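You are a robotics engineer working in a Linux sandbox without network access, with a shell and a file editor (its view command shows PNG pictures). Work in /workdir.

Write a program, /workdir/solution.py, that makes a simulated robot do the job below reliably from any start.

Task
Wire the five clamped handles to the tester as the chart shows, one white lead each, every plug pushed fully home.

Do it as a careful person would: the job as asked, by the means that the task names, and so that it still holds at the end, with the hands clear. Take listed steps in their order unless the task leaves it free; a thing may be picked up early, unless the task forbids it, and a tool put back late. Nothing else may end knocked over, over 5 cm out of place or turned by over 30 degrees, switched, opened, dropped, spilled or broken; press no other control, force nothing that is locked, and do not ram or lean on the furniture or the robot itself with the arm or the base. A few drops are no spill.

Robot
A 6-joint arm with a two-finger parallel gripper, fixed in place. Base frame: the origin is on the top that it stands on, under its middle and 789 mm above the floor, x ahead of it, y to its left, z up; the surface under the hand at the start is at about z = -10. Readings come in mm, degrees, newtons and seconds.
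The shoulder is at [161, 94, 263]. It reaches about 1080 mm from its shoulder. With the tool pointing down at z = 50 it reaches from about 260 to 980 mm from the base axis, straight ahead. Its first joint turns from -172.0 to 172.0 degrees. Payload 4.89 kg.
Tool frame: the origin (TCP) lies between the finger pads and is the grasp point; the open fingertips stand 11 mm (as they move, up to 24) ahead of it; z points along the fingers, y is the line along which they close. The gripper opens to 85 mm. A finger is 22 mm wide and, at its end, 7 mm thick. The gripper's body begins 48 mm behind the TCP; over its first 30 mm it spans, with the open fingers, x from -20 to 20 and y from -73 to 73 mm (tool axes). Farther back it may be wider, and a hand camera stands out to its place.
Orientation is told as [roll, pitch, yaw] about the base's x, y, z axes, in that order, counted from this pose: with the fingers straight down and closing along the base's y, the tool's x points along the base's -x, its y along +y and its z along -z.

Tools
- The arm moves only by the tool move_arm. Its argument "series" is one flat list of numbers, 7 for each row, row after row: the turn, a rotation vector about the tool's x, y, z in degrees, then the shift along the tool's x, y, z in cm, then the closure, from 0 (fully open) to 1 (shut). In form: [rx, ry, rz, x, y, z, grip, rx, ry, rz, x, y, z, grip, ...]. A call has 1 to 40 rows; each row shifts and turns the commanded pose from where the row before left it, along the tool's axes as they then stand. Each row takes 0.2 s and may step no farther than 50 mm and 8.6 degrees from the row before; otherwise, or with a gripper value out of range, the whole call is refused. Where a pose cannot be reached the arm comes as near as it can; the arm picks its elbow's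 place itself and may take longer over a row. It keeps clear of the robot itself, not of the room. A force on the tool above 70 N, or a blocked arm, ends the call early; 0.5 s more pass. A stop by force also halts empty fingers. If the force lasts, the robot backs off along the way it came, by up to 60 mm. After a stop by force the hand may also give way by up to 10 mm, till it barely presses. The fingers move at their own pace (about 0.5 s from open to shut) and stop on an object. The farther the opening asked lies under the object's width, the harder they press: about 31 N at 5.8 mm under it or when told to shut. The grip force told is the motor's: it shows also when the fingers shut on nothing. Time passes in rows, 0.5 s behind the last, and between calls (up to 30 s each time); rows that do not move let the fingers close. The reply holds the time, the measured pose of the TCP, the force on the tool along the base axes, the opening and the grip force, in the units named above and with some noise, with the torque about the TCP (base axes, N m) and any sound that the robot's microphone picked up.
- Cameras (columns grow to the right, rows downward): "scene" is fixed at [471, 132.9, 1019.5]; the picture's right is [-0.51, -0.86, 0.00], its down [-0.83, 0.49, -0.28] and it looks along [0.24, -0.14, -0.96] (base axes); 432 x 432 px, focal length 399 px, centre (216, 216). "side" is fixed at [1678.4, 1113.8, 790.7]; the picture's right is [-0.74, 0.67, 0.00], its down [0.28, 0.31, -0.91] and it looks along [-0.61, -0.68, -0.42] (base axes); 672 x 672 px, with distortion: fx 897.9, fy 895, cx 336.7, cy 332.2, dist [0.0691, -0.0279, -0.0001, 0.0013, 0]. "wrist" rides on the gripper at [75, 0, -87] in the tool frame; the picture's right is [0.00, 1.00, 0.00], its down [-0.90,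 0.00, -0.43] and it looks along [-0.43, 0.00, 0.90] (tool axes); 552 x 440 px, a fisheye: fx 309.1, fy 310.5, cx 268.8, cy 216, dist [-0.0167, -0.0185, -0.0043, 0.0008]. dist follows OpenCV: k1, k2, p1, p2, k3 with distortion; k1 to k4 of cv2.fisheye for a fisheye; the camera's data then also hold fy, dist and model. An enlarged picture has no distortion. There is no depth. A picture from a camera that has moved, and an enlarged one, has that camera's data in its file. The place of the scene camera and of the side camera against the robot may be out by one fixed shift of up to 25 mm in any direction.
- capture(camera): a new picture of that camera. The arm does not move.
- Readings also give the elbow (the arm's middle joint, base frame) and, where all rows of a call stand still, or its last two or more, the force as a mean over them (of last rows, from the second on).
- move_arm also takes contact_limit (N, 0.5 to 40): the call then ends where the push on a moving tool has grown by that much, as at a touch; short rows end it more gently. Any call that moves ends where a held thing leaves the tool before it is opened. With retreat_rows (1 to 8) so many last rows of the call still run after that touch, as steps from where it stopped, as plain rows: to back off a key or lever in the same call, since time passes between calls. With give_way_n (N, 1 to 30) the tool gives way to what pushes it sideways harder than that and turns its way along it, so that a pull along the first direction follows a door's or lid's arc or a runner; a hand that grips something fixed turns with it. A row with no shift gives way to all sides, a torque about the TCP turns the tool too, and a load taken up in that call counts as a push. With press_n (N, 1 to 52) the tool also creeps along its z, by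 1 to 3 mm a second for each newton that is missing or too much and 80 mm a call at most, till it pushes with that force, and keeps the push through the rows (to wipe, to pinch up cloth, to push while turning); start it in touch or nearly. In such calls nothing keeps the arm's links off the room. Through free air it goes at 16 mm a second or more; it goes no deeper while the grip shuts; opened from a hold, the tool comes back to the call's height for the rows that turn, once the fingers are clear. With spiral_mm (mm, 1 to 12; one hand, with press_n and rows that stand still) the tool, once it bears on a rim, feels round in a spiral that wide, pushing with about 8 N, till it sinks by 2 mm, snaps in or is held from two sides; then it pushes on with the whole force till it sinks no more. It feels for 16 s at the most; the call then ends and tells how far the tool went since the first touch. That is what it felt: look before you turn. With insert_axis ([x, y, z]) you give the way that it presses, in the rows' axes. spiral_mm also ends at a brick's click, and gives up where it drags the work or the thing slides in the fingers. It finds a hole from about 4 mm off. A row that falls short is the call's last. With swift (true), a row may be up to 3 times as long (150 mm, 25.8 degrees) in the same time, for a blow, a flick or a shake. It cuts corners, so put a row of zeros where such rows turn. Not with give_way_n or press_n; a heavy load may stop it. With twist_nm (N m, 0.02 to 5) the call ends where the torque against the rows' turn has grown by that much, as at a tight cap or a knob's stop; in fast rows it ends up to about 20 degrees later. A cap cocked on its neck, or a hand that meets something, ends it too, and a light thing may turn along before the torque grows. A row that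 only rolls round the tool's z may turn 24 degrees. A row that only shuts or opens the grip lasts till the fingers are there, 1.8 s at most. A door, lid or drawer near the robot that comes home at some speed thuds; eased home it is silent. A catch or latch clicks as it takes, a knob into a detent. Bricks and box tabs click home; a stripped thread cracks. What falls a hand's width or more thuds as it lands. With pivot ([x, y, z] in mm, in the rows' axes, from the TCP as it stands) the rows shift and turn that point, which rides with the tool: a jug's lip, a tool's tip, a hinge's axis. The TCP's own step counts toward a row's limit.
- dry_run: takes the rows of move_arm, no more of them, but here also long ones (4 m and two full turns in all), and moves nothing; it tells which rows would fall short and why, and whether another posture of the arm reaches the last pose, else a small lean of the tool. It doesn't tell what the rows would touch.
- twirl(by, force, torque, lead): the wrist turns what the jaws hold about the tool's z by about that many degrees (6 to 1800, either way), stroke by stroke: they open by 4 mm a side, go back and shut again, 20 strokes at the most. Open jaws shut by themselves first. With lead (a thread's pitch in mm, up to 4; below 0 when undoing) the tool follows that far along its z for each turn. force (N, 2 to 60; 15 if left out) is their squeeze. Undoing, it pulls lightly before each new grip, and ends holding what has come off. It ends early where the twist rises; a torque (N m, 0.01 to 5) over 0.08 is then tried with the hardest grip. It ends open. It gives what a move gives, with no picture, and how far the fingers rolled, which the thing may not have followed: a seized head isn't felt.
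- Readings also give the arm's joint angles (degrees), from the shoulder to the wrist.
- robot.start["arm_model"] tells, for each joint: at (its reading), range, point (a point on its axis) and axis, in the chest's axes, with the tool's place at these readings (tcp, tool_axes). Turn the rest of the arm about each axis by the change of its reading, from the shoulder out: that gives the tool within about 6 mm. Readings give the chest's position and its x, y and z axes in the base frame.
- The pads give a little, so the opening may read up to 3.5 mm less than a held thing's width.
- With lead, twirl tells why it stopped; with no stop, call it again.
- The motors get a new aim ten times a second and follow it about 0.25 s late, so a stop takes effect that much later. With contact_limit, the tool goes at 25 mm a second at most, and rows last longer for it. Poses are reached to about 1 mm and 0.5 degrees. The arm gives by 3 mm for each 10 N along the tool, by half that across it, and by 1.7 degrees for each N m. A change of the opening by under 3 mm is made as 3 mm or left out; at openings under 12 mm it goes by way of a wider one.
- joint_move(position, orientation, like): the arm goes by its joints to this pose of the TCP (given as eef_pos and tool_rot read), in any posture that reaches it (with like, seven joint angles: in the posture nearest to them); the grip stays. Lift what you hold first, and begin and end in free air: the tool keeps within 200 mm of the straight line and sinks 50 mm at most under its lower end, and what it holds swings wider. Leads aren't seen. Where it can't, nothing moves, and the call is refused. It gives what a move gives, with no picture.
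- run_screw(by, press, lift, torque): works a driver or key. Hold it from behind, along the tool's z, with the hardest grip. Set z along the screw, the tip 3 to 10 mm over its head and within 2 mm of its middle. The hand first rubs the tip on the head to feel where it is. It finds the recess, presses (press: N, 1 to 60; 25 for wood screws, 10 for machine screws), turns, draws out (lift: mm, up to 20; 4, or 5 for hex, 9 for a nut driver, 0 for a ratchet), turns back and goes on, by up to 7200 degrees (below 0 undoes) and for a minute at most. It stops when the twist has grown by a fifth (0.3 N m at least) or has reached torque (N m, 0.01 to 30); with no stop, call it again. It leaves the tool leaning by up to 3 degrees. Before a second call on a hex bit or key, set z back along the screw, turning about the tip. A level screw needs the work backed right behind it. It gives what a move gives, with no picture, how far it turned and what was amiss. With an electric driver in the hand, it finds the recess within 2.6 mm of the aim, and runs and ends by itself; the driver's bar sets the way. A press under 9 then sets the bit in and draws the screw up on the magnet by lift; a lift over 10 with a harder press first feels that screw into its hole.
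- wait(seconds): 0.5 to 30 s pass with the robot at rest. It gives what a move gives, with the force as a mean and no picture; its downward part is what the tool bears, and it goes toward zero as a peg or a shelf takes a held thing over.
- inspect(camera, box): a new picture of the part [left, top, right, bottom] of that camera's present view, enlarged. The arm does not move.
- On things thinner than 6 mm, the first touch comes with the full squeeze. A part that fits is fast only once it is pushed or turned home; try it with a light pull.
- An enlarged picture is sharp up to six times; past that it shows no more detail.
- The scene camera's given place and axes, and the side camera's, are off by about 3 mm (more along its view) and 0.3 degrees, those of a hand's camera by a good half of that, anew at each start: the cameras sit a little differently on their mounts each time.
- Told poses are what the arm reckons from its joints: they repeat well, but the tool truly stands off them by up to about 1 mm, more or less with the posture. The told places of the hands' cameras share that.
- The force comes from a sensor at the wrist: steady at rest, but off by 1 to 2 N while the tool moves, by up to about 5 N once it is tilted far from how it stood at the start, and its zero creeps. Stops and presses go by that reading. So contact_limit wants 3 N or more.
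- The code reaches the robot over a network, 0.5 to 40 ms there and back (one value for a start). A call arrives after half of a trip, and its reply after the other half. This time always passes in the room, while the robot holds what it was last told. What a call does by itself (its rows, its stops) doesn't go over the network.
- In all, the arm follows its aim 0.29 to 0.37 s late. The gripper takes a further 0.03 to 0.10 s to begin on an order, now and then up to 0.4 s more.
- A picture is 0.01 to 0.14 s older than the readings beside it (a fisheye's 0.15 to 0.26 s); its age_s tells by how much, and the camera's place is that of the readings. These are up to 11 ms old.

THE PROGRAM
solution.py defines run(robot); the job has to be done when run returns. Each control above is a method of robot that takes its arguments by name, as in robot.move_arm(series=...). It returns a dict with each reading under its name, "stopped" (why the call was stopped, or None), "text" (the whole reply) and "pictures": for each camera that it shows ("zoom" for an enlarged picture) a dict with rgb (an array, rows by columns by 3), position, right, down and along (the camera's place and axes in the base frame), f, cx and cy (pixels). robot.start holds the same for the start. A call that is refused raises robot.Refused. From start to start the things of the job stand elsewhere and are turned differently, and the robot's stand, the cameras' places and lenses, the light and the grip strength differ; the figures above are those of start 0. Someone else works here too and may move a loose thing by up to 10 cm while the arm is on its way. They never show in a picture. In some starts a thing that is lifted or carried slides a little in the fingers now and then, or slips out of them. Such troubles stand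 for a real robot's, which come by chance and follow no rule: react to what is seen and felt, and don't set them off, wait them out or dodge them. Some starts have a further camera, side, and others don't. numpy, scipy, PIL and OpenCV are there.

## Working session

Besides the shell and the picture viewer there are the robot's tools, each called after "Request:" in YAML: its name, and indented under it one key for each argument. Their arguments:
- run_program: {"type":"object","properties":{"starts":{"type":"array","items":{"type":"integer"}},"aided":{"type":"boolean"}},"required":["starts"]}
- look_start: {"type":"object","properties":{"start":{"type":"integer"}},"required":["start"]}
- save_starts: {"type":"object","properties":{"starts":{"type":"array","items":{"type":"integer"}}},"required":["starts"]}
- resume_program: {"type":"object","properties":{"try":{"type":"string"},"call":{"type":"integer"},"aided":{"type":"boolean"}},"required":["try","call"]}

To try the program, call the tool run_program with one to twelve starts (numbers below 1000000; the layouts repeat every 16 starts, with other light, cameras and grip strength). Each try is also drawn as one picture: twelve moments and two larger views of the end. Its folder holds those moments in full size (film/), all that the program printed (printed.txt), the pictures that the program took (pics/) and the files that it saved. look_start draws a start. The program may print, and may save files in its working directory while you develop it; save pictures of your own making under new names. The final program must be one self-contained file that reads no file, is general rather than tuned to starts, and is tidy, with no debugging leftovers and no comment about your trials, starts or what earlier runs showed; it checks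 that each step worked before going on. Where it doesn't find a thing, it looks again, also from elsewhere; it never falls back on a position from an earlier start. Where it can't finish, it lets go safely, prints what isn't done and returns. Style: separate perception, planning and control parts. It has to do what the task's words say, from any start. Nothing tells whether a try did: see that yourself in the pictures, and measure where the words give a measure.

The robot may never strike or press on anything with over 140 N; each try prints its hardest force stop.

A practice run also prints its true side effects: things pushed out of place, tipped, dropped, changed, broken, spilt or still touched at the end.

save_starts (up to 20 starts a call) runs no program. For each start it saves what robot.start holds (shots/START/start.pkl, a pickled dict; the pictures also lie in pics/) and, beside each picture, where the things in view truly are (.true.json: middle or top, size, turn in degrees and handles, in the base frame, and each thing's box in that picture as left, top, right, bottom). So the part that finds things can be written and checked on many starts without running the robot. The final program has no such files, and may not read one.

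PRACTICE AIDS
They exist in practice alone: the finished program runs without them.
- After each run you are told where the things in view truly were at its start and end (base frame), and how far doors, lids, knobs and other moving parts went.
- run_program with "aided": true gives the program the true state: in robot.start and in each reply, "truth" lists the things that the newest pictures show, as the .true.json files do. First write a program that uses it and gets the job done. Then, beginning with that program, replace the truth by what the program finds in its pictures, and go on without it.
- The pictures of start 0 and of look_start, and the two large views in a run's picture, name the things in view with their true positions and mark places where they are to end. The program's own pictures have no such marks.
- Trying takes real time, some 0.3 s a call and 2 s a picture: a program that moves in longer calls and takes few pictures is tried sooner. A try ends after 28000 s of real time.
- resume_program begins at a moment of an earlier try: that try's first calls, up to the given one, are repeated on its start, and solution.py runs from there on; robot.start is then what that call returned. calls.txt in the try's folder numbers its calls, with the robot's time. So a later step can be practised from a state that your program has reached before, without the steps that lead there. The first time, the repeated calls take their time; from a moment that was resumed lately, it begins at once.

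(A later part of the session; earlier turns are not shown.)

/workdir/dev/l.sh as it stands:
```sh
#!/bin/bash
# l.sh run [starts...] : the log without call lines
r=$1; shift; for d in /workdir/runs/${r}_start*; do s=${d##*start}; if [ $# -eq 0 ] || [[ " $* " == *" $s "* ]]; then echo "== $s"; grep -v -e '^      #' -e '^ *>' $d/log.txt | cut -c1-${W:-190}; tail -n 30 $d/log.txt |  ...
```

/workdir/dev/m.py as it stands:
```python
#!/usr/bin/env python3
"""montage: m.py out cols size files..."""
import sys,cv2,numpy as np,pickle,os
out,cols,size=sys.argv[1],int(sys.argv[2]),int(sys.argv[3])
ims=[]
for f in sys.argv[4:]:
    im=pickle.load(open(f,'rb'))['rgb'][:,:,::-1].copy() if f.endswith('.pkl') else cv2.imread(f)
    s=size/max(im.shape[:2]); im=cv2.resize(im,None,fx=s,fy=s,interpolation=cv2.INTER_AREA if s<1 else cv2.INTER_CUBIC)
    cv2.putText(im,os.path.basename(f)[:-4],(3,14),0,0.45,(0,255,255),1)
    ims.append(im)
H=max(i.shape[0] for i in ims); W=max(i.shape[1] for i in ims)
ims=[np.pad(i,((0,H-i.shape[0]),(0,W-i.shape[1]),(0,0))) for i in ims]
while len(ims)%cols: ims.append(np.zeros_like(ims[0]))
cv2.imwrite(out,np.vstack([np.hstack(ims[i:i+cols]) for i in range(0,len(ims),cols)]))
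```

View /workdir/v/a.png

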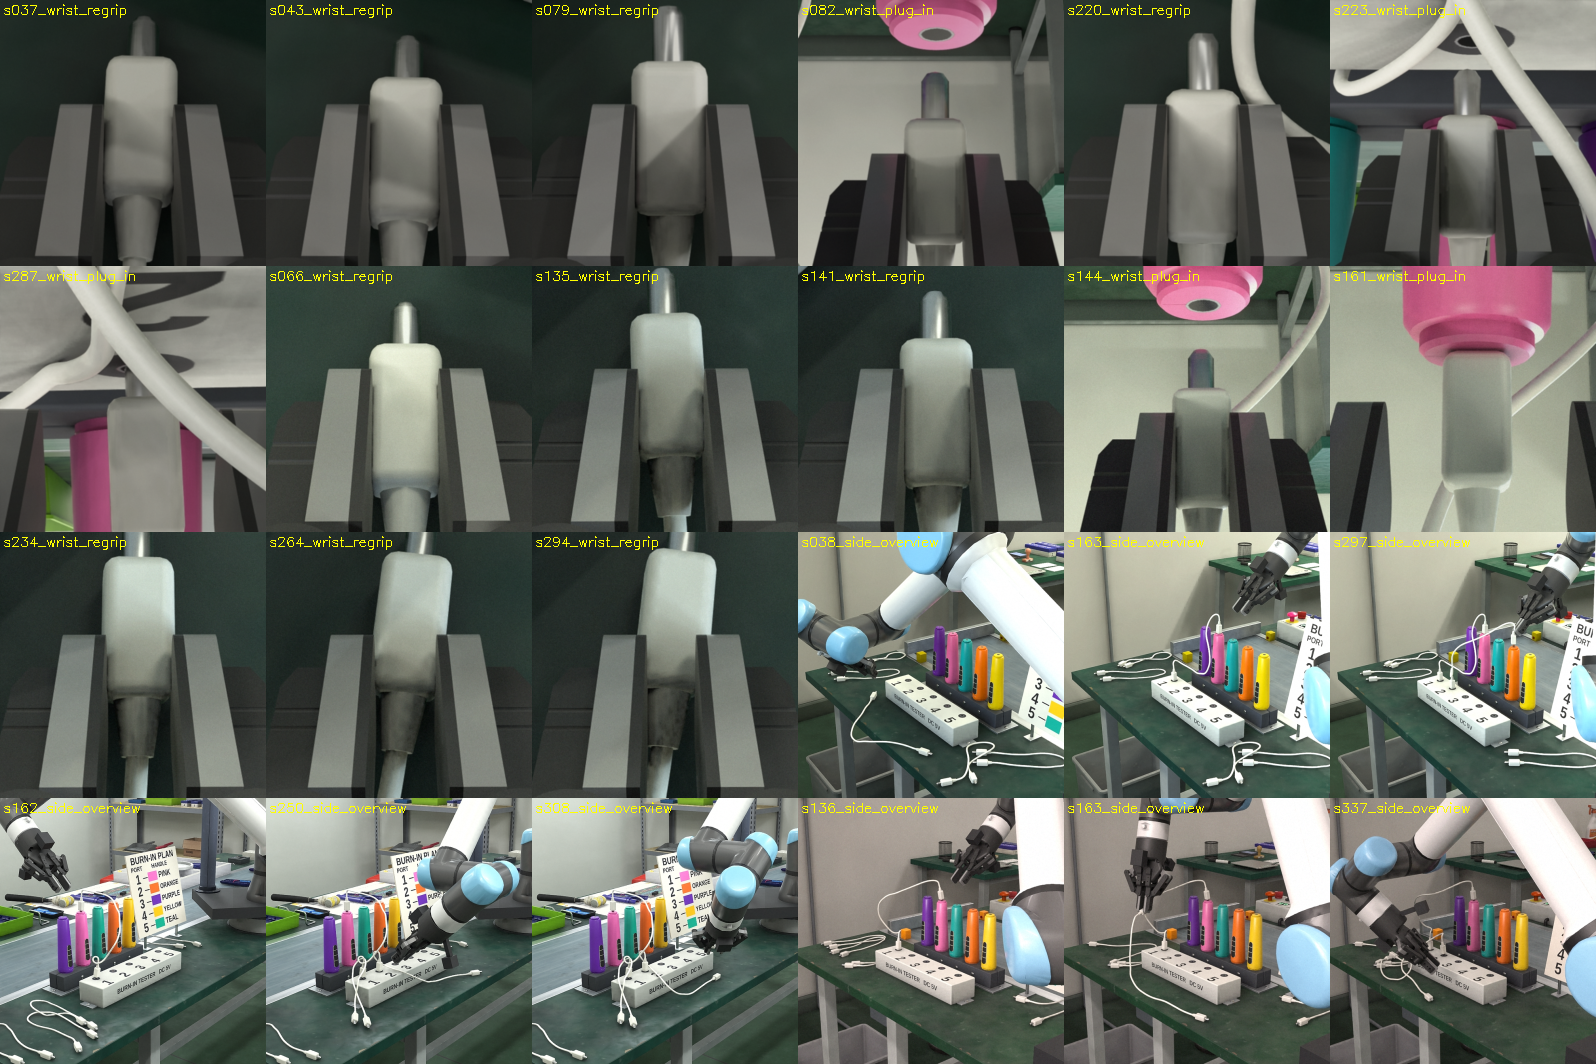

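```bash
cd /workdir && W=230 dev/l.sh 012 33 36 | grep -v -e '^lead' -e nose_up -e 'plug_offset' -e '<regrip' -e '<wire' -e connect_handle | sed -n '1,200p' | grep -e == -e look_over -e choose -e SETBACK -e lay_tail -e '<plug_in'; cd runs; python3 ../dev/m.py ../v/a.png 5 320 012_start36/s1{5,6}*lay_tail*pkl 012_start36/s16[34]*pkl 012_start36/s19[67]*pkl 012_start33/s17[0-3]*pick*pkl 012_start32/s1[67]*lay_tail*pkl
```

```text
== 33
 <look_over @14 (P(-344,-21 h78 c33) P(-207,63 h79 c165) P(-297,-53 h101 c36) P(-239,36 h105 c147))  
 <look_over @17 (P(264,122 h79 c402+) P(318,137 h59 c351+) P(238,98 h74 c423) P(376,111 h95 c348+) P(424,81 h93 c348+) P(233,60 h-107 c42))  
 <choose_lead @17 P(-207,63 h79 c165)  cpu1.8
 <lay_tail @30 None x-140 tail [-148.5  104.7] 
 <plug_in @78 (False 5.80 [-2.1  0.8  0. ])  
   <look_over @83 (P(-344,-21 h78 c9) P(-297,-52 h102 c39) P(-8,101 h136 c24))  
  <plug_in @161 (False 6.70 [-3.4  0.   0. ])  
 <look_over @166 (P(-344,-20 h78 c21) P(-297,-52 h101 c39))  
 <look_over @169 (P(264,122 h79 c402+) P(318,136 h60 c351+) P(238,98 h74 c423) P(376,111 h95 c348+) P(423,81 h93 c348+) P(233,60 h-106 c42))  
 <choose_lead @169 P(264,122 h79 c402+)  cpu1.6
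 !!SETBACK pick @173 the fingers came down on something
 <look_over @180 (P(-344,-21 h78 c9) P(-296,-53 h102 c36))  
 <look_over @183 (P(263,122 h79 c399+) P(317,137 h60 c351+) P(236,99 h78 c423) P(375,111 h95 c351+) P(423,82 h93 c351+) P(235,64 h76 c351+))  
 <choose_lead @183 P(317,137 h60 c351+)  cpu1.4
 <lay_tail @194 None x-160 tail [-235.4  125.2] 
 <plug_in @249 (True 8.90 [-0.4  1.2  0. ])  
   <look_over @254 (P(-345,-21 h78 c9) P(-297,-52 h102 c39) P(-168,132 h152 c180))  
  !!SETBACK regrip @277 the plug did not stay between the fingers
   <look_over @284 (P(-344,-22 h78 c33) P(-297,-53 h101 c36) P(-93,87 h-164 c102))  
  !!SETBACK regrip @307 the plug did not stay between the fingers
!!SETBACK wire @311 too many setbacks
== 36
 <look_over @14 (P(-338,-26 h88 c63) P(-207,53 h131 c351+) P(-257,117 h94 c351+) P(-241,-88 h21 c30))  
 <look_over @17 (P(292,68 h104 c354+) P(330,76 h99 c351+) P(203,83 h61 c183) P(203,104 h45 c162) P(371,58 h82 c348+) P(410,56 h80 c348+))  
 <choose_lead @17 P(-207,53 h131 c351+)  cpu1.7
 <lay_tail @27 None x-164 tail [-145.3  142.8] 
 <plug_in @54 (True 9.00 [-1.2  0.4  0. ])  
   <look_over @59 (P(-339,-26 h88 c45) P(-243,-87 h16 c30) P(-27,114 h154 c36))  
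  <plug_in @135 (False 12.90 [-4.6 -0.7  0. ])  
 <look_over @140 (P(-339,-26 h88 c63) P(-244,-89 h16 c27))  
 <look_over @143 (P(291,67 h104 c354+) P(329,76 h99 c354+) P(203,83 h61 c183) P(203,104 h45 c162) P(371,58 h82 c348+) P(410,56 h80 c348+))  
 <choose_lead @143 P(291,67 h104 c354+)  cpu1.3
 !!SETBACK lay_tail @162 the lead's tail would not lie in the lane
 <look_over @173 (P(-339,-26 h88 c45) P(-244,-88 h19 c27))  
 <look_over @176 (P(302,68 h81 c351+) P(227,96 h111 c351+) P(405,62 h40 c351+) P(232,38 h76 c348+) P(203,85 h62 c351+) P(202,106 h45 c351+))  
 <choose_lead @176 P(232,38 h76 c348+)  cpu1.1
 !!SETBACK lay_tail @195 the lead's tail would not lie in the lane
 <look_over @206 (P(-339,-26 h88 c48) P(-243,-88 h17 c30))  
 <look_over @209 (P(404,62 h40 c351+) P(242,41 h9 c348+) P(227,96 h111 c351+) P(225,69 h-62 c348+) P(203,86 h61 c186) P(202,106 h50 c351+))  
 <choose_lead @209 P(-339,-26 h88 c48)  
 <lay_tail @220 None x-174 tail [-184.2  110.7] 
 <plug_in @301 (False 12.48 [-5.8  0.7  0. ])  
   <look_over @306 (P(-79,78 h157 c18))  
  !!SETBACK regrip @336 the plug did not stay between the fingers
!!SETBACK wire @340 too many setbacks
```

View /workdir/v/a.png

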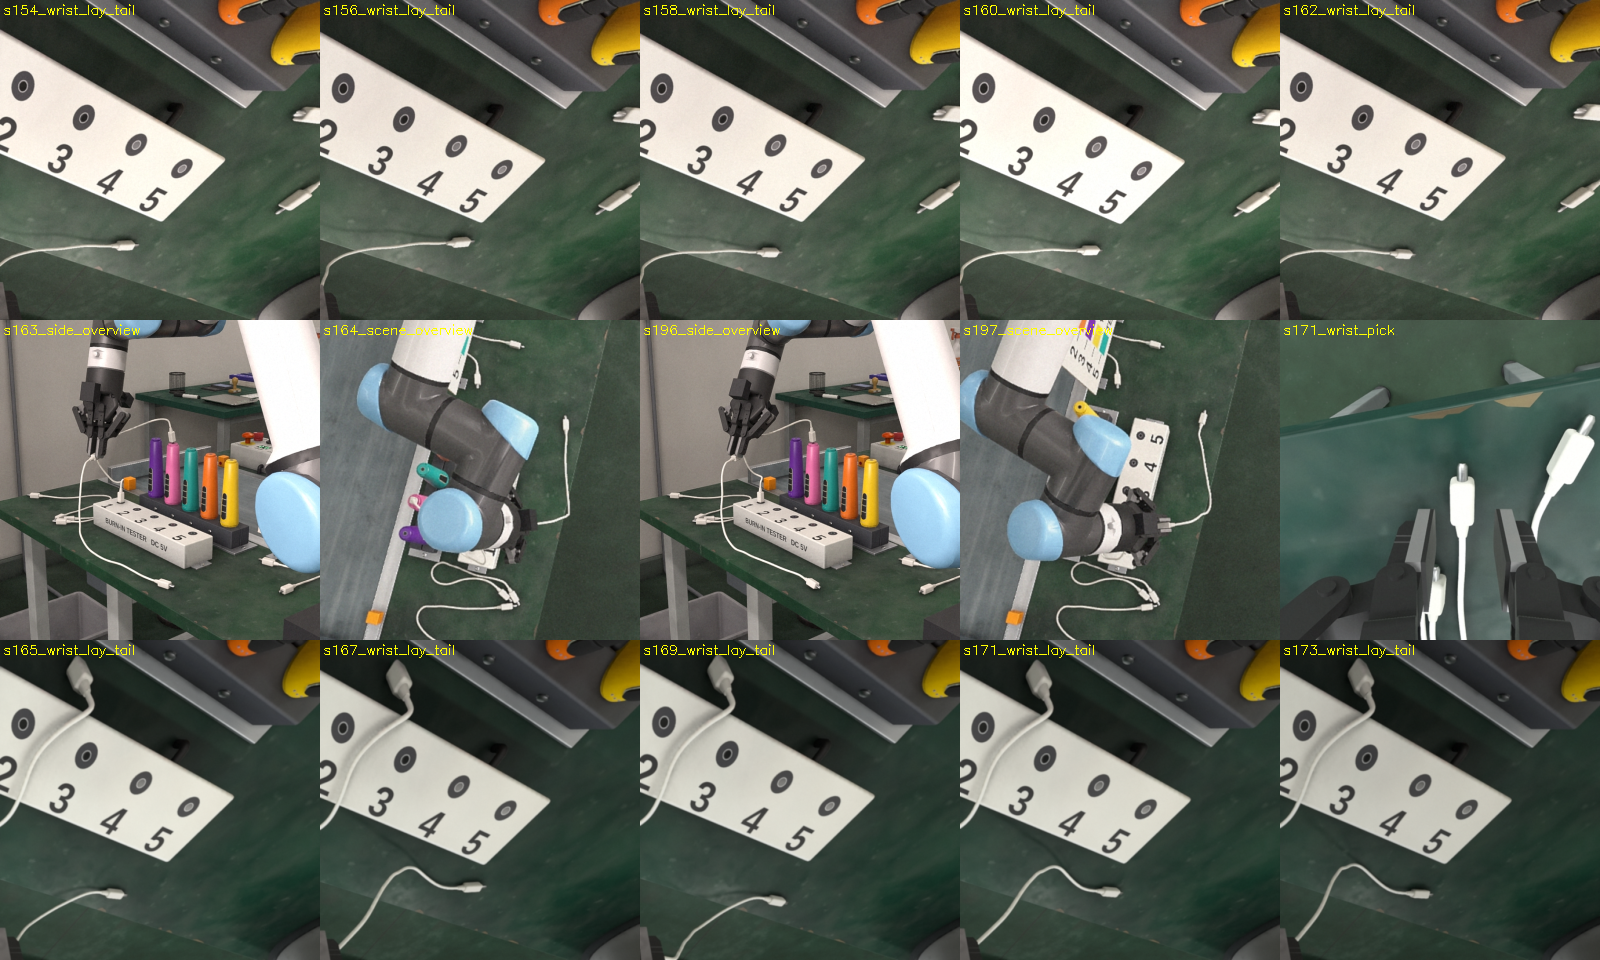

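```bash
cd /workdir/runs && awk '/#4[0-9] /,/<plug_in/' 012_start33/log.txt | sed 's/^ *//; s/ r[0-9]* / /; s/J6.*\(heard\)/\1/; s/J6 [-0-9.]*//' | cut -c1-100 | head -48; grep -E '#17[0-3] ' 012_start33/log.txt| cut -c7-150; awk '/#145 /,/<plug_in/' 012_start39/log.txt | sed 's/^ *//; s/ r[0-9]* / /; s/J6.*\(heard\)/\1/; s/J6 [-0-9.]*//' | cut -c1-100
```

```text
#40 t83.4 n3  [144.7 109.6  65.5] F [5.1 1.7 1.7] g 12.1 
<regrip @40 Pose([-0.9  0.  26.2] 45.0)  
#41 t91.3 n36  [119.7  19.2 100.8] F [4.1 1.4 1.6] g 12.1 
>plug_in @41
<plug_offset @42 ([-0.4  0.5  0. ] 0.64) TRUE [-1.3 -0.3  1.5] tilt 12 
#43 t92.8 n3  [119.9  19.1  92.5] F [3.9 1.2 2.1] g 12.1 
#44 t94.8 n8 4.0 [120.   19.2  86.6] F [4.7 1.4 2.7] g 12.1  stopped in row 7: touch
#45 t96.0 n3  [120.   19.3  86.5] F [2.5 3.5 7.1] g 12.1 
#46 t97.1 n2  [120.   19.3  86.5] F [2.7 1.4 7. ] g 12.1 
#47 t98.4 n3  [120.   19.4  86.5] F [1.3 3.7 9.7] g 12.1 
#48 t99.5 n2  [120.   19.4  86.4] F [ 0.7  3.7 11.2] g 12.1 
#49 t100.5 n2  [119.8  19.7  86.1] F [ 3.8  2.2 12.2] g 12.1 
#50 t101.6 n2  [119.8  19.7  86.1] F [ 2.7  3.8 15. ] g 12.1 
#51 t102.7 n2  [119.7  20.   86. ] F [ 2.   3.6 17. ] g 12.1 
#52 t104.0 n3  [119.8  20.3  85.7] F [ 0.8  4.4 20.7] g 12.1 
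#53 t105.0 n2  [119.6  20.4  85.6] F [ 3.9  3.9 20.2] g 12.1 
#54 t106.3 n3  [119.6  20.6  85.5] F [ 2.2  3.5 24.4] g 12.1 
#55 t107.6 n3  [119.7  20.8  85.4] F [ 0.7  3.4 28.8] g 12.1 
#56 t108.9 n3  [119.7  20.9  85.4] F [-1.5  5.8 33.2] g 12.1 
#57 t110.0 n2  [119.2  21.8  82.1] F [ 1.9  5.7 28.1] g 12.1 
#58 t111.4 n4  [119.1  22.1  81.8] F [ 1.4  5.6 33.9] g 12.1 
#59 t112.9 n4  [119.2  22.1  81.7] F [-2.4  7.6 43.3] g 12.1 
#60 t114.4 n4  [119.2  22.1  81.6] F [-2.5  7.4 50.9] g 12.1 
#61 t115.7 n3  [118.9  22.2  81.4] F [-0.3  5.6 54.3] g 12.1 
#62 t117.7 n7  [119.   22.1  81.5] F [3.8 0.4 3.1] g 12.1 
<push_home @62 (5.20 False)  
#63 t118.8 n1  [119.   22.1  81.4] F [4.1 1.  2.3] g 19.5 
#64 t119.9 n1  [119.   22.1  81.5] F [4.1 0.9 2.7] g 12.1 
#65 t121.2 n3  [119.1  22.2  81.4] F [1.4 3.4 9.3] g 12.1 
#66 t122.4 n3  [119.1  22.3  81.4] F [ 0.2  3.3 13.7] g 12.1 
#67 t123.9 n4  [119.1  22.3  81.3] F [-0.1  5.9 21.9] g 12.1 
#68 t125.4 n4  [119.   22.4  81.3] F [-2.5  5.5 27.9] g 12.1 
#69 t126.9 n4  [118.9  22.5  81.2] F [-2.6  8.2 36.2] g 12.1 
#70 t128.4 n4  [118.9  22.5  81. ] F [-1.3  5.8 41.8] g 12.1 
#71 t129.8 n4  [118.8  22.6  81. ] F [-3.8  5.6 50.6] g 12.1 
#72 t131.1 n3  [118.6  22.7  80.9] F [ 1.1  5.7 53.2] g 12.1 
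#73 t132.4 n3  [118.4  22.7  80.8] F [ 0.5  5.7 55.1] g 12.1 
#74 t134.5 n7  [118.7  22.5  80.9] F [1.3 1.4 4.1] g 12.1 
<push_home @74 (5.80 False)  
#75 t135.6 n1  [119.3  22.6  80.6] F [4.  1.1 2.6] g 25.7 
#76 t137.0 n4  [118.6  42.1  88.5] F [4.4 0.9 2. ] g 25.7 
<plug_offset @77 ([-2.1  0.8  0. ] 0.53) TRUE [-4.3  0.7  3.7] tilt 14 
#78 t138.5 n3  [119.6  83.  113.4] F [4.4 0.9 2.1] g 25.7 
<plug_in @78 (False 5.80 [-2.1  0.8  0. ])  
#170 t267.6 r319 n23  [264.2 122.2  53.4] F [-0.2  0.1 -0.1] g 25.7 J6 94.6
#172 t269.2 r321 n3  [262.5 121.8  39. ] F [-0.2 -0.2 -0.1] g 25.7 J6 94.9
#173 t271.5 r323 n15 4 [263.5 121.5  30.6] F [ 0.1 -0.2  0. ] g 25.7 J6 94.8 stopped in row 9: touch
#145 t233.3 n3  [  60.5 -123.   225.2] F [-1.4 -0.1  2.2] g 12.0 
#146 t235.0 n8 4.0 [  60.9 -122.9  220.5] F [-0.8  0.3  3.4] g 12.0  stopped in row 6: touch
#147 t236.2 n3  [  61.  -122.7  220.4] F [-1.5 -1.   5.5] g 12.0 
#148 t237.4 n3  [  61.  -122.5  220.2] F [-2.8 -0.8 10. ] g 12.0 
#149 t238.6 n3  [  60.7 -122.6  220. ] F [-1.6 -1.1 14.8] g 12.0 
#150 t239.8 n3  [  60.8 -122.6  220. ] F [-4.4 -2.7 18. ] g 12.0 
#151 t240.8 n2  [  60.6 -122.8  219.8] F [-2.6 -2.1 19.6] g 12.0 
#152 t241.8 n2  [  60.5 -122.8  219.7] F [-2.8 -2.1 22.2] g 12.0 
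#153 t243.1 n3  [  60.4 -122.9  219.5] F [-3.5 -1.7 24.2] g 12.0 
#154 t244.3 n3  [  60.2 -123.   219.3] F [-4.6 -1.4 29.9] g 12.0 
#155 t245.5 n3  [  59.2 -122.4  215.7] F [-4.1 -2.1 26.7] g 12.0 
#156 t246.9 n4  [  59.3 -122.6  215.6] F [-6.9 -3.4 37.6] g 12.0 
#157 t248.3 n4  [  59.1 -122.4  211.2] F [-2.8 -4.1 34.6] g 12.0 heard: snap
#158 t249.7 n4  [  59.1 -122.2  211.2] F [-1.6 -0.7  3.5] g 12.0 
<push_home @158 (9.30 True)  
#159 t250.7 n1  [  59.1 -122.2  211.2] F [-1.5 -0.2  3.4] g 26.4 
#160 t252.2 n4  [  58.8 -142.1  219.8] F [-0.7  0.1  1.8] g 26.4 
<plug_offset @161 ([ 0.3 -1.5  0. ] 0.50) TRUE [ 1.8 -1.2 -0.6] tilt 1 
#162 t253.6 n3  [  58.4 -182.3  244.8] F [-1.3  0.8  1.9] g 26.4 
<plug_in @162 (True 9.30 [ 0.3 -1.5  0. ])  
```

```bash
cd /workdir && ls && ls dev && wc -l dev/*.py
```

```text
__pycache__
dev
pics
runs
shots
solution.py
start0
v
base.py
benches.pkl
benches.py
build.sh
data.py
dbg.py
e1.py
e2.py
e3.py
e4.py
e5.py
e6.py
e7.py
geo.py
l.sh
lib.py
m.py
p0_head.py
p1_view.py
p2_rig.py
p3_top.py
p4_kin.py
p5_plan.py
p5b_grasp.py
p6_ctl.py
p7_job.py
    92 dev/base.py
    13 dev/benches.py
    32 dev/data.py
    88 dev/dbg.py
    22 dev/e1.py
    35 dev/e2.py
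    35 dev/e3.py
    25 dev/e4.py
    60 dev/e5.py
    15 dev/e6.py
    34 dev/e7.py
    13 dev/geo.py
  1490 dev/lib.py
    14 dev/m.py
   121 dev/p0_head.py
   153 dev/p1_view.py
   107 dev/p2_rig.py
   189 dev/p3_top.py
    91 dev/p4_kin.py
   145 dev/p5_plan.py
   192 dev/p5b_grasp.py
   135 dev/p6_ctl.py
   357 dev/p7_job.py
  3458 total
```

```bash
cd /workdir && cat dev/p0_head.py dev/p1_view.py dev/p3_top.py
```

```text
"""Wire five clamped handles to the burn-in tester as the chart shows.

Lengths are in mm and angles in degrees; places are in the robot's base frame unless
they are called bench coordinates (see Bench).
"""
import itertools
from dataclasses import dataclass

import cv2
import numpy as np
from scipy import ndimage
from scipy.optimize import least_squares, linear_sum_assignment
from scipy.spatial.transform import Rotation

# ======================================================================================
# Geometry
# ======================================================================================

UP = np.array([0.0, 0.0, 1.0])
TOOL_DOWN = np.diag([-1.0, 1.0, -1.0])


def unit(v):
    v = np.asarray(v, float)
    return v / np.maximum(np.linalg.norm(v, axis=-1, keepdims=True), 1e-12)


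def norm(v):
    return np.linalg.norm(v, axis=-1)


def level(v):
    """The horizontal part of a vector."""
    return np.asarray(v, float) * [1.0, 1.0, 0.0]


def turn(axis, degrees):
    return Rotation.from_rotvec(unit(axis) * np.radians(degrees)).as_matrix()


def heading(degrees):
    """Level unit vectors, turned from x about z."""
    angle = np.radians(degrees)
    return np.stack([np.cos(angle), np.sin(angle), 0 * angle], axis=-1)


def angle_between(a, b):
    return float(np.degrees(np.arccos(np.clip(unit(a) @ unit(b), -1, 1))))


def axes_from(z, x):
    """Right-handed axes with this z, and with x as near to the given one as can be."""
    z = unit(z)
    x = unit(np.asarray(x, float) - z * np.dot(x, z))
    return np.column_stack([x, np.cross(z, x), z])


@dataclass(eq=False)
class Pose:
    """A place p with axes R (as columns)."""
    p: np.ndarray
    R: np.ndarray

    def world(self, points):
        return np.asarray(points, float) @ self.R.T + self.p

    def local(self, points):
        return (np.asarray(points, float) - self.p) @ self.R

    def shifted(self, by):
        return Pose(self.p + by, self.R)

    def carrying(self, other):
        return Pose(self.world(other.p), self.R @ other.R)

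    def inverse(self):
        return Pose(-self.p @ self.R, self.R.T)

    def turn_to(self, other):
        """The rotation vector (degrees, own axes) that leads to the other pose's axes."""
        return Rotation.from_matrix(self.R.T @ other.R).as_rotvec(degrees=True)


ORIGIN = Pose(np.zeros(3), np.eye(3))


@dataclass
class Box:
    """A box between two corners, given in a frame."""
    frame: Pose
    low: tuple
    high: tuple

    def distance(self, points):
        local = self.frame.local(points)
        over = np.maximum(self.low - local, local - self.high)
        return norm(np.maximum(over, 0)) + np.minimum(over.max(-1), 0)

    def hides(self, eye, points, margin=0.0):
        """Whether it cuts the lines of sight from the eye to the points."""
        start = self.frame.local(eye)
        sight = self.frame.local(points) - start + 1e-9
        cuts = (self.low - start - margin) / sight, (self.high - start + margin) / sight
        enter, leave = np.minimum(*cuts).max(-1), np.maximum(*cuts).min(-1)
        return np.maximum(enter, 0) < np.minimum(leave, 1)


def pose_with(point, at, R):
    """The pose with axes R whose own point lies at a given place."""
    return Pose(np.asarray(at, float) - R @ point, R)


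def between(a, b, step, degrees, pivot=(0.0, 0.0, 0.0)):
    """Even steps from pose a (left out) to pose b; the pivot goes in a straight line."""
    start, end, rotation = a.world(pivot), b.world(pivot), a.turn_to(b)
    count = max(1, int(np.ceil(max(norm(end - start) / step, norm(rotation) / degrees))))
    shares = np.arange(1, count + 1) / count
    turns = Rotation.from_rotvec(np.outer(shares, rotation), degrees=True).as_matrix()
    return [pose_with(pivot, start + s * (end - start), a.R @ t) for s, t in zip(shares, turns)]


# ======================================================================================
# Perception
# ======================================================================================

class View:
    """A picture together with the camera that took it."""

    def __init__(self, picture, correction=ORIGIN):
        self.rgb = np.ascontiguousarray(picture["rgb"], dtype=np.uint8)
        axes = np.column_stack([picture["right"], picture["down"], picture["along"]])
        self.told = Pose(np.array(picture["position"], float),
                         Rotation.from_matrix(axes).as_matrix())
        self.pose = self.told.carrying(correction)
        self.focal = np.array([picture["f"], picture.get("fy", picture["f"])], float)
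        self.centre = np.array([picture["cx"], picture["cy"]], float) - 0.5
        self.fisheye = picture["dist"] if picture.get("model") == "fisheye" else None
        self.size = np.array(self.rgb.shape[1::-1])

    def pixels_of(self, local):
        """Pixels of points given in the camera's axes."""
        if self.fisheye is None:
            scale = 1 / np.maximum(local[..., 2], 1e-3)
        else:
            radius = np.maximum(norm(local[..., :2]), 1e-9)
            theta = np.minimum(np.arctan2(radius, local[..., 2]), 1.4)
            bend = sum(k * theta ** (2 * i + 2) for i, k in enumerate(self.fisheye))
            scale = theta * (1 + bend) / radius
        return self.centre + self.focal * local[..., :2] * scale[..., None]

    def project(self, points):
        return self.pixels_of(self.pose.local(points))

    def shows(self, points, margin=0):
        pixels = self.project(points)
        return np.all((pixels >= margin) & (pixels <= self.size - 1 - margin), axis=-1)

    def rays(self, pixels):
        """Directions through pixels of a picture without distortion."""
        flat = (np.asarray(pixels, float) - self.centre) / self.focal
        return unit(np.concatenate([flat, np.ones_like(flat[..., :1])], -1) @ self.pose.R.T)

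    def at_height(self, pixels, z):
        rays = self.rays(pixels)
        return self.pose.p + rays * (z - self.pose.p[2]) / np.minimum(rays[..., 2:], -1e-3)

    def colours(self, points):
        """The picture's colours at a two-dimensional array of points."""
        pixels = np.clip(self.project(points), -9, 9999).astype(np.float32)
        return cv2.remap(self.rgb, pixels[..., 0], pixels[..., 1], cv2.INTER_LINEAR)


def saturation(rgb):
    rgb = np.asarray(rgb, float)
    return 1 - rgb.min(-1) / np.maximum(rgb.max(-1), 1)


# ---- sockets -------------------------------------------------------------------------

class Spot:
    """A dark, level, round spot; place and radius are those at 100 mm under the camera."""

    def __init__(self, view, place, radius):
        self.view, self.place, self.radius = view, place, radius
        self.pixel, self.ray = view.project(place), unit(place - view.pose.p)
        ring = place + 1.75 * radius * heading(np.arange(0, 360, 15))
        self.surround = np.median(view.colours(ring[None])[0], axis=0)
        self.on_white = saturation(self.surround) < 0.25 and self.surround.min() > 100
        self.on_colour = saturation(self.surround) > 0.12 and self.surround.max() > 80


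def round_spots(view):
    """All dark spots that are circles when seen from straight above."""
    height = view.pose.p[2] - 100
    gain = 2
    value = cv2.resize(cv2.GaussianBlur(view.rgb.max(2), (0, 0), 0.6), None, fx=gain, fy=gain,
                       interpolation=cv2.INTER_CUBIC)
    groups = []
    for threshold in range(50, 240, 12):
        outlines, family = cv2.findContours((value < threshold).astype(np.uint8),
                                            cv2.RETR_CCOMP, cv2.CHAIN_APPROX_NONE)
        for i, outline in enumerate(outlines):
            if family[0, i, 3] >= 0 or not 18 <= len(outline) <= 1500:
                continue
            pixels = (outline[:, 0] + 0.5) / gain - 0.5
            if view.rays(pixels[0])[2] > -0.25:
                continue
            rim = view.at_height(pixels, height)[:, :2]
            mean = rim.mean(0)
            fit = np.linalg.lstsq(np.column_stack([2 * (rim - mean), np.ones(len(rim))]),
                                  norm(rim - mean) ** 2, rcond=None)[0]
            centre = mean + fit[:2]
            radii = norm(rim - centre)
            if radii.std() > 0.075 * radii.mean() or norm(fit[:2]) > 0.3 * radii.mean():
                continue
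            circle = np.append(centre, radii.mean())
            group = next((g for g in groups if norm(g[-1][:2] - centre) < 0.4 * circle[2]
                          and circle[2] < 1.4 * g[-1][2]), None)
            if group is None:
                groups.append([circle])
            else:
                group.append(circle)
    circles = [np.median(group, axis=0) for group in groups if len(group) >= 2]
    return [Spot(view, np.array([x, y, height]), radius) for x, y, radius in circles]


def port_row(view):
    """The pixels of the straightest even row of five like spots on white, or None."""
    spots = [spot for spot in round_spots(view) if spot.on_white]
    best, best_error = None, 0.12
    places = np.array([s.place for s in spots])
    radii = np.array([s.radius for s in spots])
    for a, b in itertools.combinations(spots, 2):
        pitch, radius = norm(a.place - b.place) / 4, (a.radius + b.radius) / 2
        if not 5 < pitch / radius < 11:
            continue
        misses = norm(np.linspace(a.place, b.place, 5)[:, None] - places) / pitch
        misses[:, np.abs(np.log(radii / radius)) > 0.3] = 1
        error = misses.min(1).max()
        if error < best_error:
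            best, best_error = np.array([spots[i].pixel for i in misses.argmin(1)]), error
    return best


def triangulate(spots):
    """The point nearest to the lines of sight of spots from several views."""
    across = [np.eye(3) - np.outer(spot.ray, spot.ray) for spot in spots]
    return np.linalg.solve(sum(across), sum(a @ s.view.pose.p for a, s in zip(across, spots)))


def match_spots(spots, radius, height):
    """Groups the spots that show, in three views or more, one and the same socket of about
    this radius and height. The best groups come first."""
    eyes, rays = np.array([s.view.pose.p for s in spots]), np.array([s.ray for s in spots])
    sizes = np.array([s.radius for s in spots]) / 100
    matches = []
    for a, b in itertools.combinations(spots, 2):
        if a.view is b.view or angle_between(a.ray, b.ray) < 15:
            continue
        point = triangulate([a, b])
        misses = norm(np.cross(point - eyes, rays))
        fits = (misses < 6) & (np.abs(sizes * (eyes[:, 2] - point[2]) / radius - 1) < 0.35)
        best_of_view = {spots[i].view: i for i in np.argsort(-misses) if fits[i]}
        members = list(best_of_view.values())
        if len(members) >= 3 and abs(point[2] - height) < 50:
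            matches.append((len(members) - misses[members].mean() / 6, point, members))
    groups = []
    for _, point, members in sorted(matches, key=lambda match: -match[0]):
        if all(norm(point - other) > 20 and not set(members) & set(taken)
               for other, taken in groups):
            groups.append((point, members))
    return [[spots[i] for i in members] for _, members in groups]


# ---- leads on the top ----------------------------------------------------------------

# A plug's own frame lies in the middle of its body, with x along the pin.
PLUG_WIDTH = 12.0
BODY_END = 12.0
PIN_END = 21.0
CORD_WIDTH = 4.0


def plug_pattern():
    """Points round a lying plug, weighted up where it is white and down where it is not."""
    fields = [((-10, -5, 0, 5, 10), (0, 4.3), 1.0),                 # body
              ((-10, -5, 0, 5, 10), (8.5,), -0.5),                  # beside it
              ((-19, -16, 16, 19), (6,), -0.4)]                     # off its shoulders
    return np.array([(x, side * y, weight / (2 * len(xs) * len(ys)))
                     for xs, ys, weight in fields for x in xs for y in ys for side in (-1, 1)])


@dataclass(eq=False)
class Plug(Pose):
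    """A lying plug with the part of its cord that is in sight, and the plug at its end."""
    cord: np.ndarray = None
    partner: "Plug" = None


class TopMap:
    """How white each cell of a part of the top is, from 0 to 1, as seen from one place."""

    def __init__(self, views, bench, area, cell, screens):
        self.eye, self.cell = views[0].pose.p, cell
        self.frame = bench.shifted(bench.R @ [*area[0], PLUG_WIDTH / 2])
        x, y = np.meshgrid(*(np.arange(0, side, cell) for side in np.subtract(area[1], area[0])))
        self.points = self.frame.world(np.stack([x, y, 0 * x], axis=-1))
        red, shown = np.zeros(x.shape, np.float32), np.zeros(x.shape, bool)
        for view in views:
            inside = view.shows(self.points, 1)
            red[inside] = view.colours(self.points)[inside, 0]
            shown |= inside
        hidden = np.any([box.hides(self.eye, self.points[::2, ::2], 1.5) for box in screens], axis=0)
        self.seen = shown & ~hidden.repeat(2, 0).repeat(2, 1)[:x.shape[0], :x.shape[1]]
        red = cv2.GaussianBlur(red, (0, 0), 0.6)
        red[~self.seen] = np.median(red[self.seen]) if self.seen.any() else 0
        ground = ndimage.grey_opening(red, int(34 / cell))
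        peak = ndimage.maximum_filter(red, int(9 / cell))
        self.bright = (red - ground) * self.seen
        self.white = np.clip(1.25 * self.bright / np.maximum(peak - ground, 50 + ground / 2), 0, 1)

    def sample(self, image, points):
        cells = np.moveaxis(self.frame.local(points)[..., 1::-1], -1, 0) / self.cell
        return ndimage.map_coordinates(image, cells, output=float, order=1)

    def whiteness(self, points):
        return self.sample(self.white, points)

    def matches(self, places, angles, pattern):
        """A pattern's score at each place under each angle."""
        offsets = (pattern[:, :1] * heading(angles)[:, None]
                   + pattern[:, 1:2] * heading(angles + 90)[:, None])
        return self.whiteness(places[:, None, None] + offsets) @ pattern[:, 2]

    def plugs(self):
        """The plugs that lie here, each with its cord traced."""
        thickness = ndimage.distance_transform_edt(self.white > 0.5) * self.cell
        skip = int(np.ceil(0.9 / self.cell))
        places = self.points[::skip, ::skip][thickness[::skip, ::skip] > 4.8][:4000]
        angles, plugs = np.arange(0, 180, 10), []
        scores = self.matches(places, angles, plug_pattern())
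        while scores.size and scores.max() > 0.55:
            i, j = np.unravel_index(scores.argmax(), scores.shape)
            plugs.append(self.facing(self.fit_body(places[i], angles[j])))
            local = np.abs(plugs[-1].local(places))
            scores[(local[:, 0] < 22) & (local[:, 1] < 9.5)] = 0
        for plug in plugs:
            plug.cord, plug.partner = self.trace(plug, [p for p in plugs if p is not plug])
        return plugs

    def fit_body(self, place, angle):
        """Centres a rough find between the edges of the plug's body."""
        reach = np.arange(-2.0, 3.6, 0.25)

        def shift(starts, way, half):
            lines = [self.whiteness(starts[:, None] + side * (half + reach)[:, None] * way)
                     for side in (1, -1)]
            ahead, behind = (0.25 * np.minimum.accumulate(line, axis=1).sum(1) for line in lines)
            usual = np.median([ahead, behind])
            return np.where(ahead + behind < 2 * usual + 0.8, (ahead - behind) / 2,
                            np.where(ahead < behind, ahead - usual, usual - behind))

        stations = np.linspace(-8.5, 8.5, 12)
        for _ in range(4):
            along, across = heading(angle), heading(angle + 90)
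            slope, aside = np.polyfit(stations, shift(place + np.outer(stations, along), across,
                                                      PLUG_WIDTH / 2), 1)
            ahead = shift(place + np.outer([-4.8, -4.4, 4.4, 4.8], across), along, BODY_END).mean()
            place, angle = place + aside * across + ahead * along, angle + np.degrees(slope)
        return Plug(place, turn(UP, angle))

    def facing(self, body):
        """Turns a fitted body the right way round: the pin is duller and thinner than the
        strain relief, and nothing goes on from it."""
        def more_behind(image, neutral, xs, ys):
            ends = body.world([[(way * x, y, 0) for x in xs for y in ys] for way in (-1, 1)])
            values = self.sample(image, ends) + neutral * (1 - self.sample(self.seen, ends))
            return np.mean(values[0] - values[1])

        full = self.sample(self.bright, body.world([(x, 0, 0) for x in range(-8, 9)])).mean()
        relief = more_behind(self.bright, 0.5 * full, range(15, 21), range(-3, 4)) / max(full, 1)
        cord = more_behind(self.white, 0.5, range(23, 28), (-1, 0, 1))
        return body if relief + 0.2 * cord > 0 else Plug(body.p, body.R @ turn(UP, 180))

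    def trace(self, plug, others):
        """Follows a plug's cord, straight over crossings, to another plug or out of sight."""
        step, bends = 3.0, np.arange(-21, 22, 3.0)
        ahead = np.arange(1, 6)
        path = [plug.world([-PIN_END, 0, 0])]
        angle = np.degrees(np.arctan2(-plug.R[1, 0], -plug.R[0, 0]))
        for _ in range(140):
            angles = angle + bends[:, None, None] + bends[:, None] * (ahead - 1)
            arcs = path[-1] + step * np.cumsum(heading(angles), axis=-2)
            white = np.mean([self.whiteness(arcs + aside * heading(angles + 90))
                             for aside in (-1.2, 0, 1.2)], axis=0)
            score = (np.minimum.accumulate(white, axis=-1).mean(-1)
                     - 0.0005 * bends[:, None] ** 2 - 0.0005 * bends ** 2)
            i, j = np.unravel_index(score.argmax(), score.shape)
            if white[i, j, 0] < 0.3:
                break
            path.append(arcs[i, j, 0])
            angle += bends[i]
            for other in others:
                if (norm(other.world([-PIN_END + 2, 0, 0]) - path[-1]) < 4
                        and other.R[:, 0] @ heading(angle) > 0.5):
                    return np.array(path), other
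        return np.array(path), None


# ---- a plug from close by ------------------------------------------------------------

def face_on(view, plug, xs, ys, z):
    """The picture resampled on a grid in the plug's frame: rows are y, columns are x."""
    x, y = np.meshgrid(xs, ys)
    return view.colours(plug.world(np.stack([x, y, z + 0 * x], axis=-1))).astype(np.float32)


def nose_up(view, plug, width):
    """How steeply a plug's pin rises against this pose, told by how its body widens towards
    the camera. None where the body's edges are not clean."""
    xs, ys = np.arange(-8, 8.1, 0.25), width / 2 + np.arange(-2, 1.2, 0.04)
    edges = []
    for side in (-1, 1):
        red = face_on(view, plug, xs, side * ys, 4.0)[..., 0]
        edges.append(ys[ndimage.gaussian_filter(np.log(red + 5), (2.5, 1), order=(1, 0)).argmin(0)])
    widths = edges[0] + edges[1]
    slope, middle = np.polyfit(xs, widths, 1)
    if np.std(widths - slope * xs - middle) > 0.07:
        return None
    height = plug.local(view.pose.p)[2] - 4.0
    return float(np.degrees(np.arctan(slope * height / middle)))


def resting(plug, angle):
    """The pose of a plug that lies with its pin raised by that angle."""
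    lift = 10 * abs(np.sin(np.radians(angle)))
    return Pose(plug.p + lift * UP, plug.R @ turn([0, 1, 0], -angle))


def plug_offset(view, plug):
    """How far a plug that faces the camera stands off this pose, in its own axes, found by
    its outline; and how plain that outline is, from 0 to 1."""
    cell = 0.1
    xs, ys = np.arange(-26, 32, cell), np.arange(-10, 10, cell)
    image = face_on(view, plug, xs, ys, 4.0)
    d_x, d_y = (ndimage.gaussian_filter(image, (1.2, 1.2, 0), order=order)
                for order in ((0, 1, 0), (1, 0, 0)))
    corner = [(10 + 2 * c, 4 + 2 * s, c, s) for c, s, _ in heading(np.arange(0, 81, 10))]
    outline = corner + [(-x, y, -c, s) for x, y, c, s in corner[2:]]
    outline += [(BODY_END, y, 1, 0) for y in np.arange(0.5, 4, 0.5)]
    outline += [(x, 2.65, 0, 1) for x in np.arange(13, 18)]
    x, y, c, s = np.array(outline + [(x, -y, c, -s) for x, y, c, s in outline]).T
    ahead, aside, scale = (grid.reshape(-1, 1) for grid in np.meshgrid(
        np.arange(-10, 10, 0.1), np.arange(-1.5, 1.6, 0.1), (0.94, 0.97, 1.0, 1.03)))
    at = (np.rint((scale * y + aside - ys[0]) / cell).astype(int),
          np.rint((scale * x + ahead - xs[0]) / cell).astype(int))
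    across = norm(d_x[at] * c[:, None] + d_y[at] * s[:, None])
    along = norm(d_y[at] * c[:, None] - d_x[at] * s[:, None])
    scores = (np.maximum(across - along, 0) / (across + 3)).mean(1)
    best = scores.argmax()
    return np.array([ahead[best, 0], aside[best, 0], 0.0]), float(scores[best])
```

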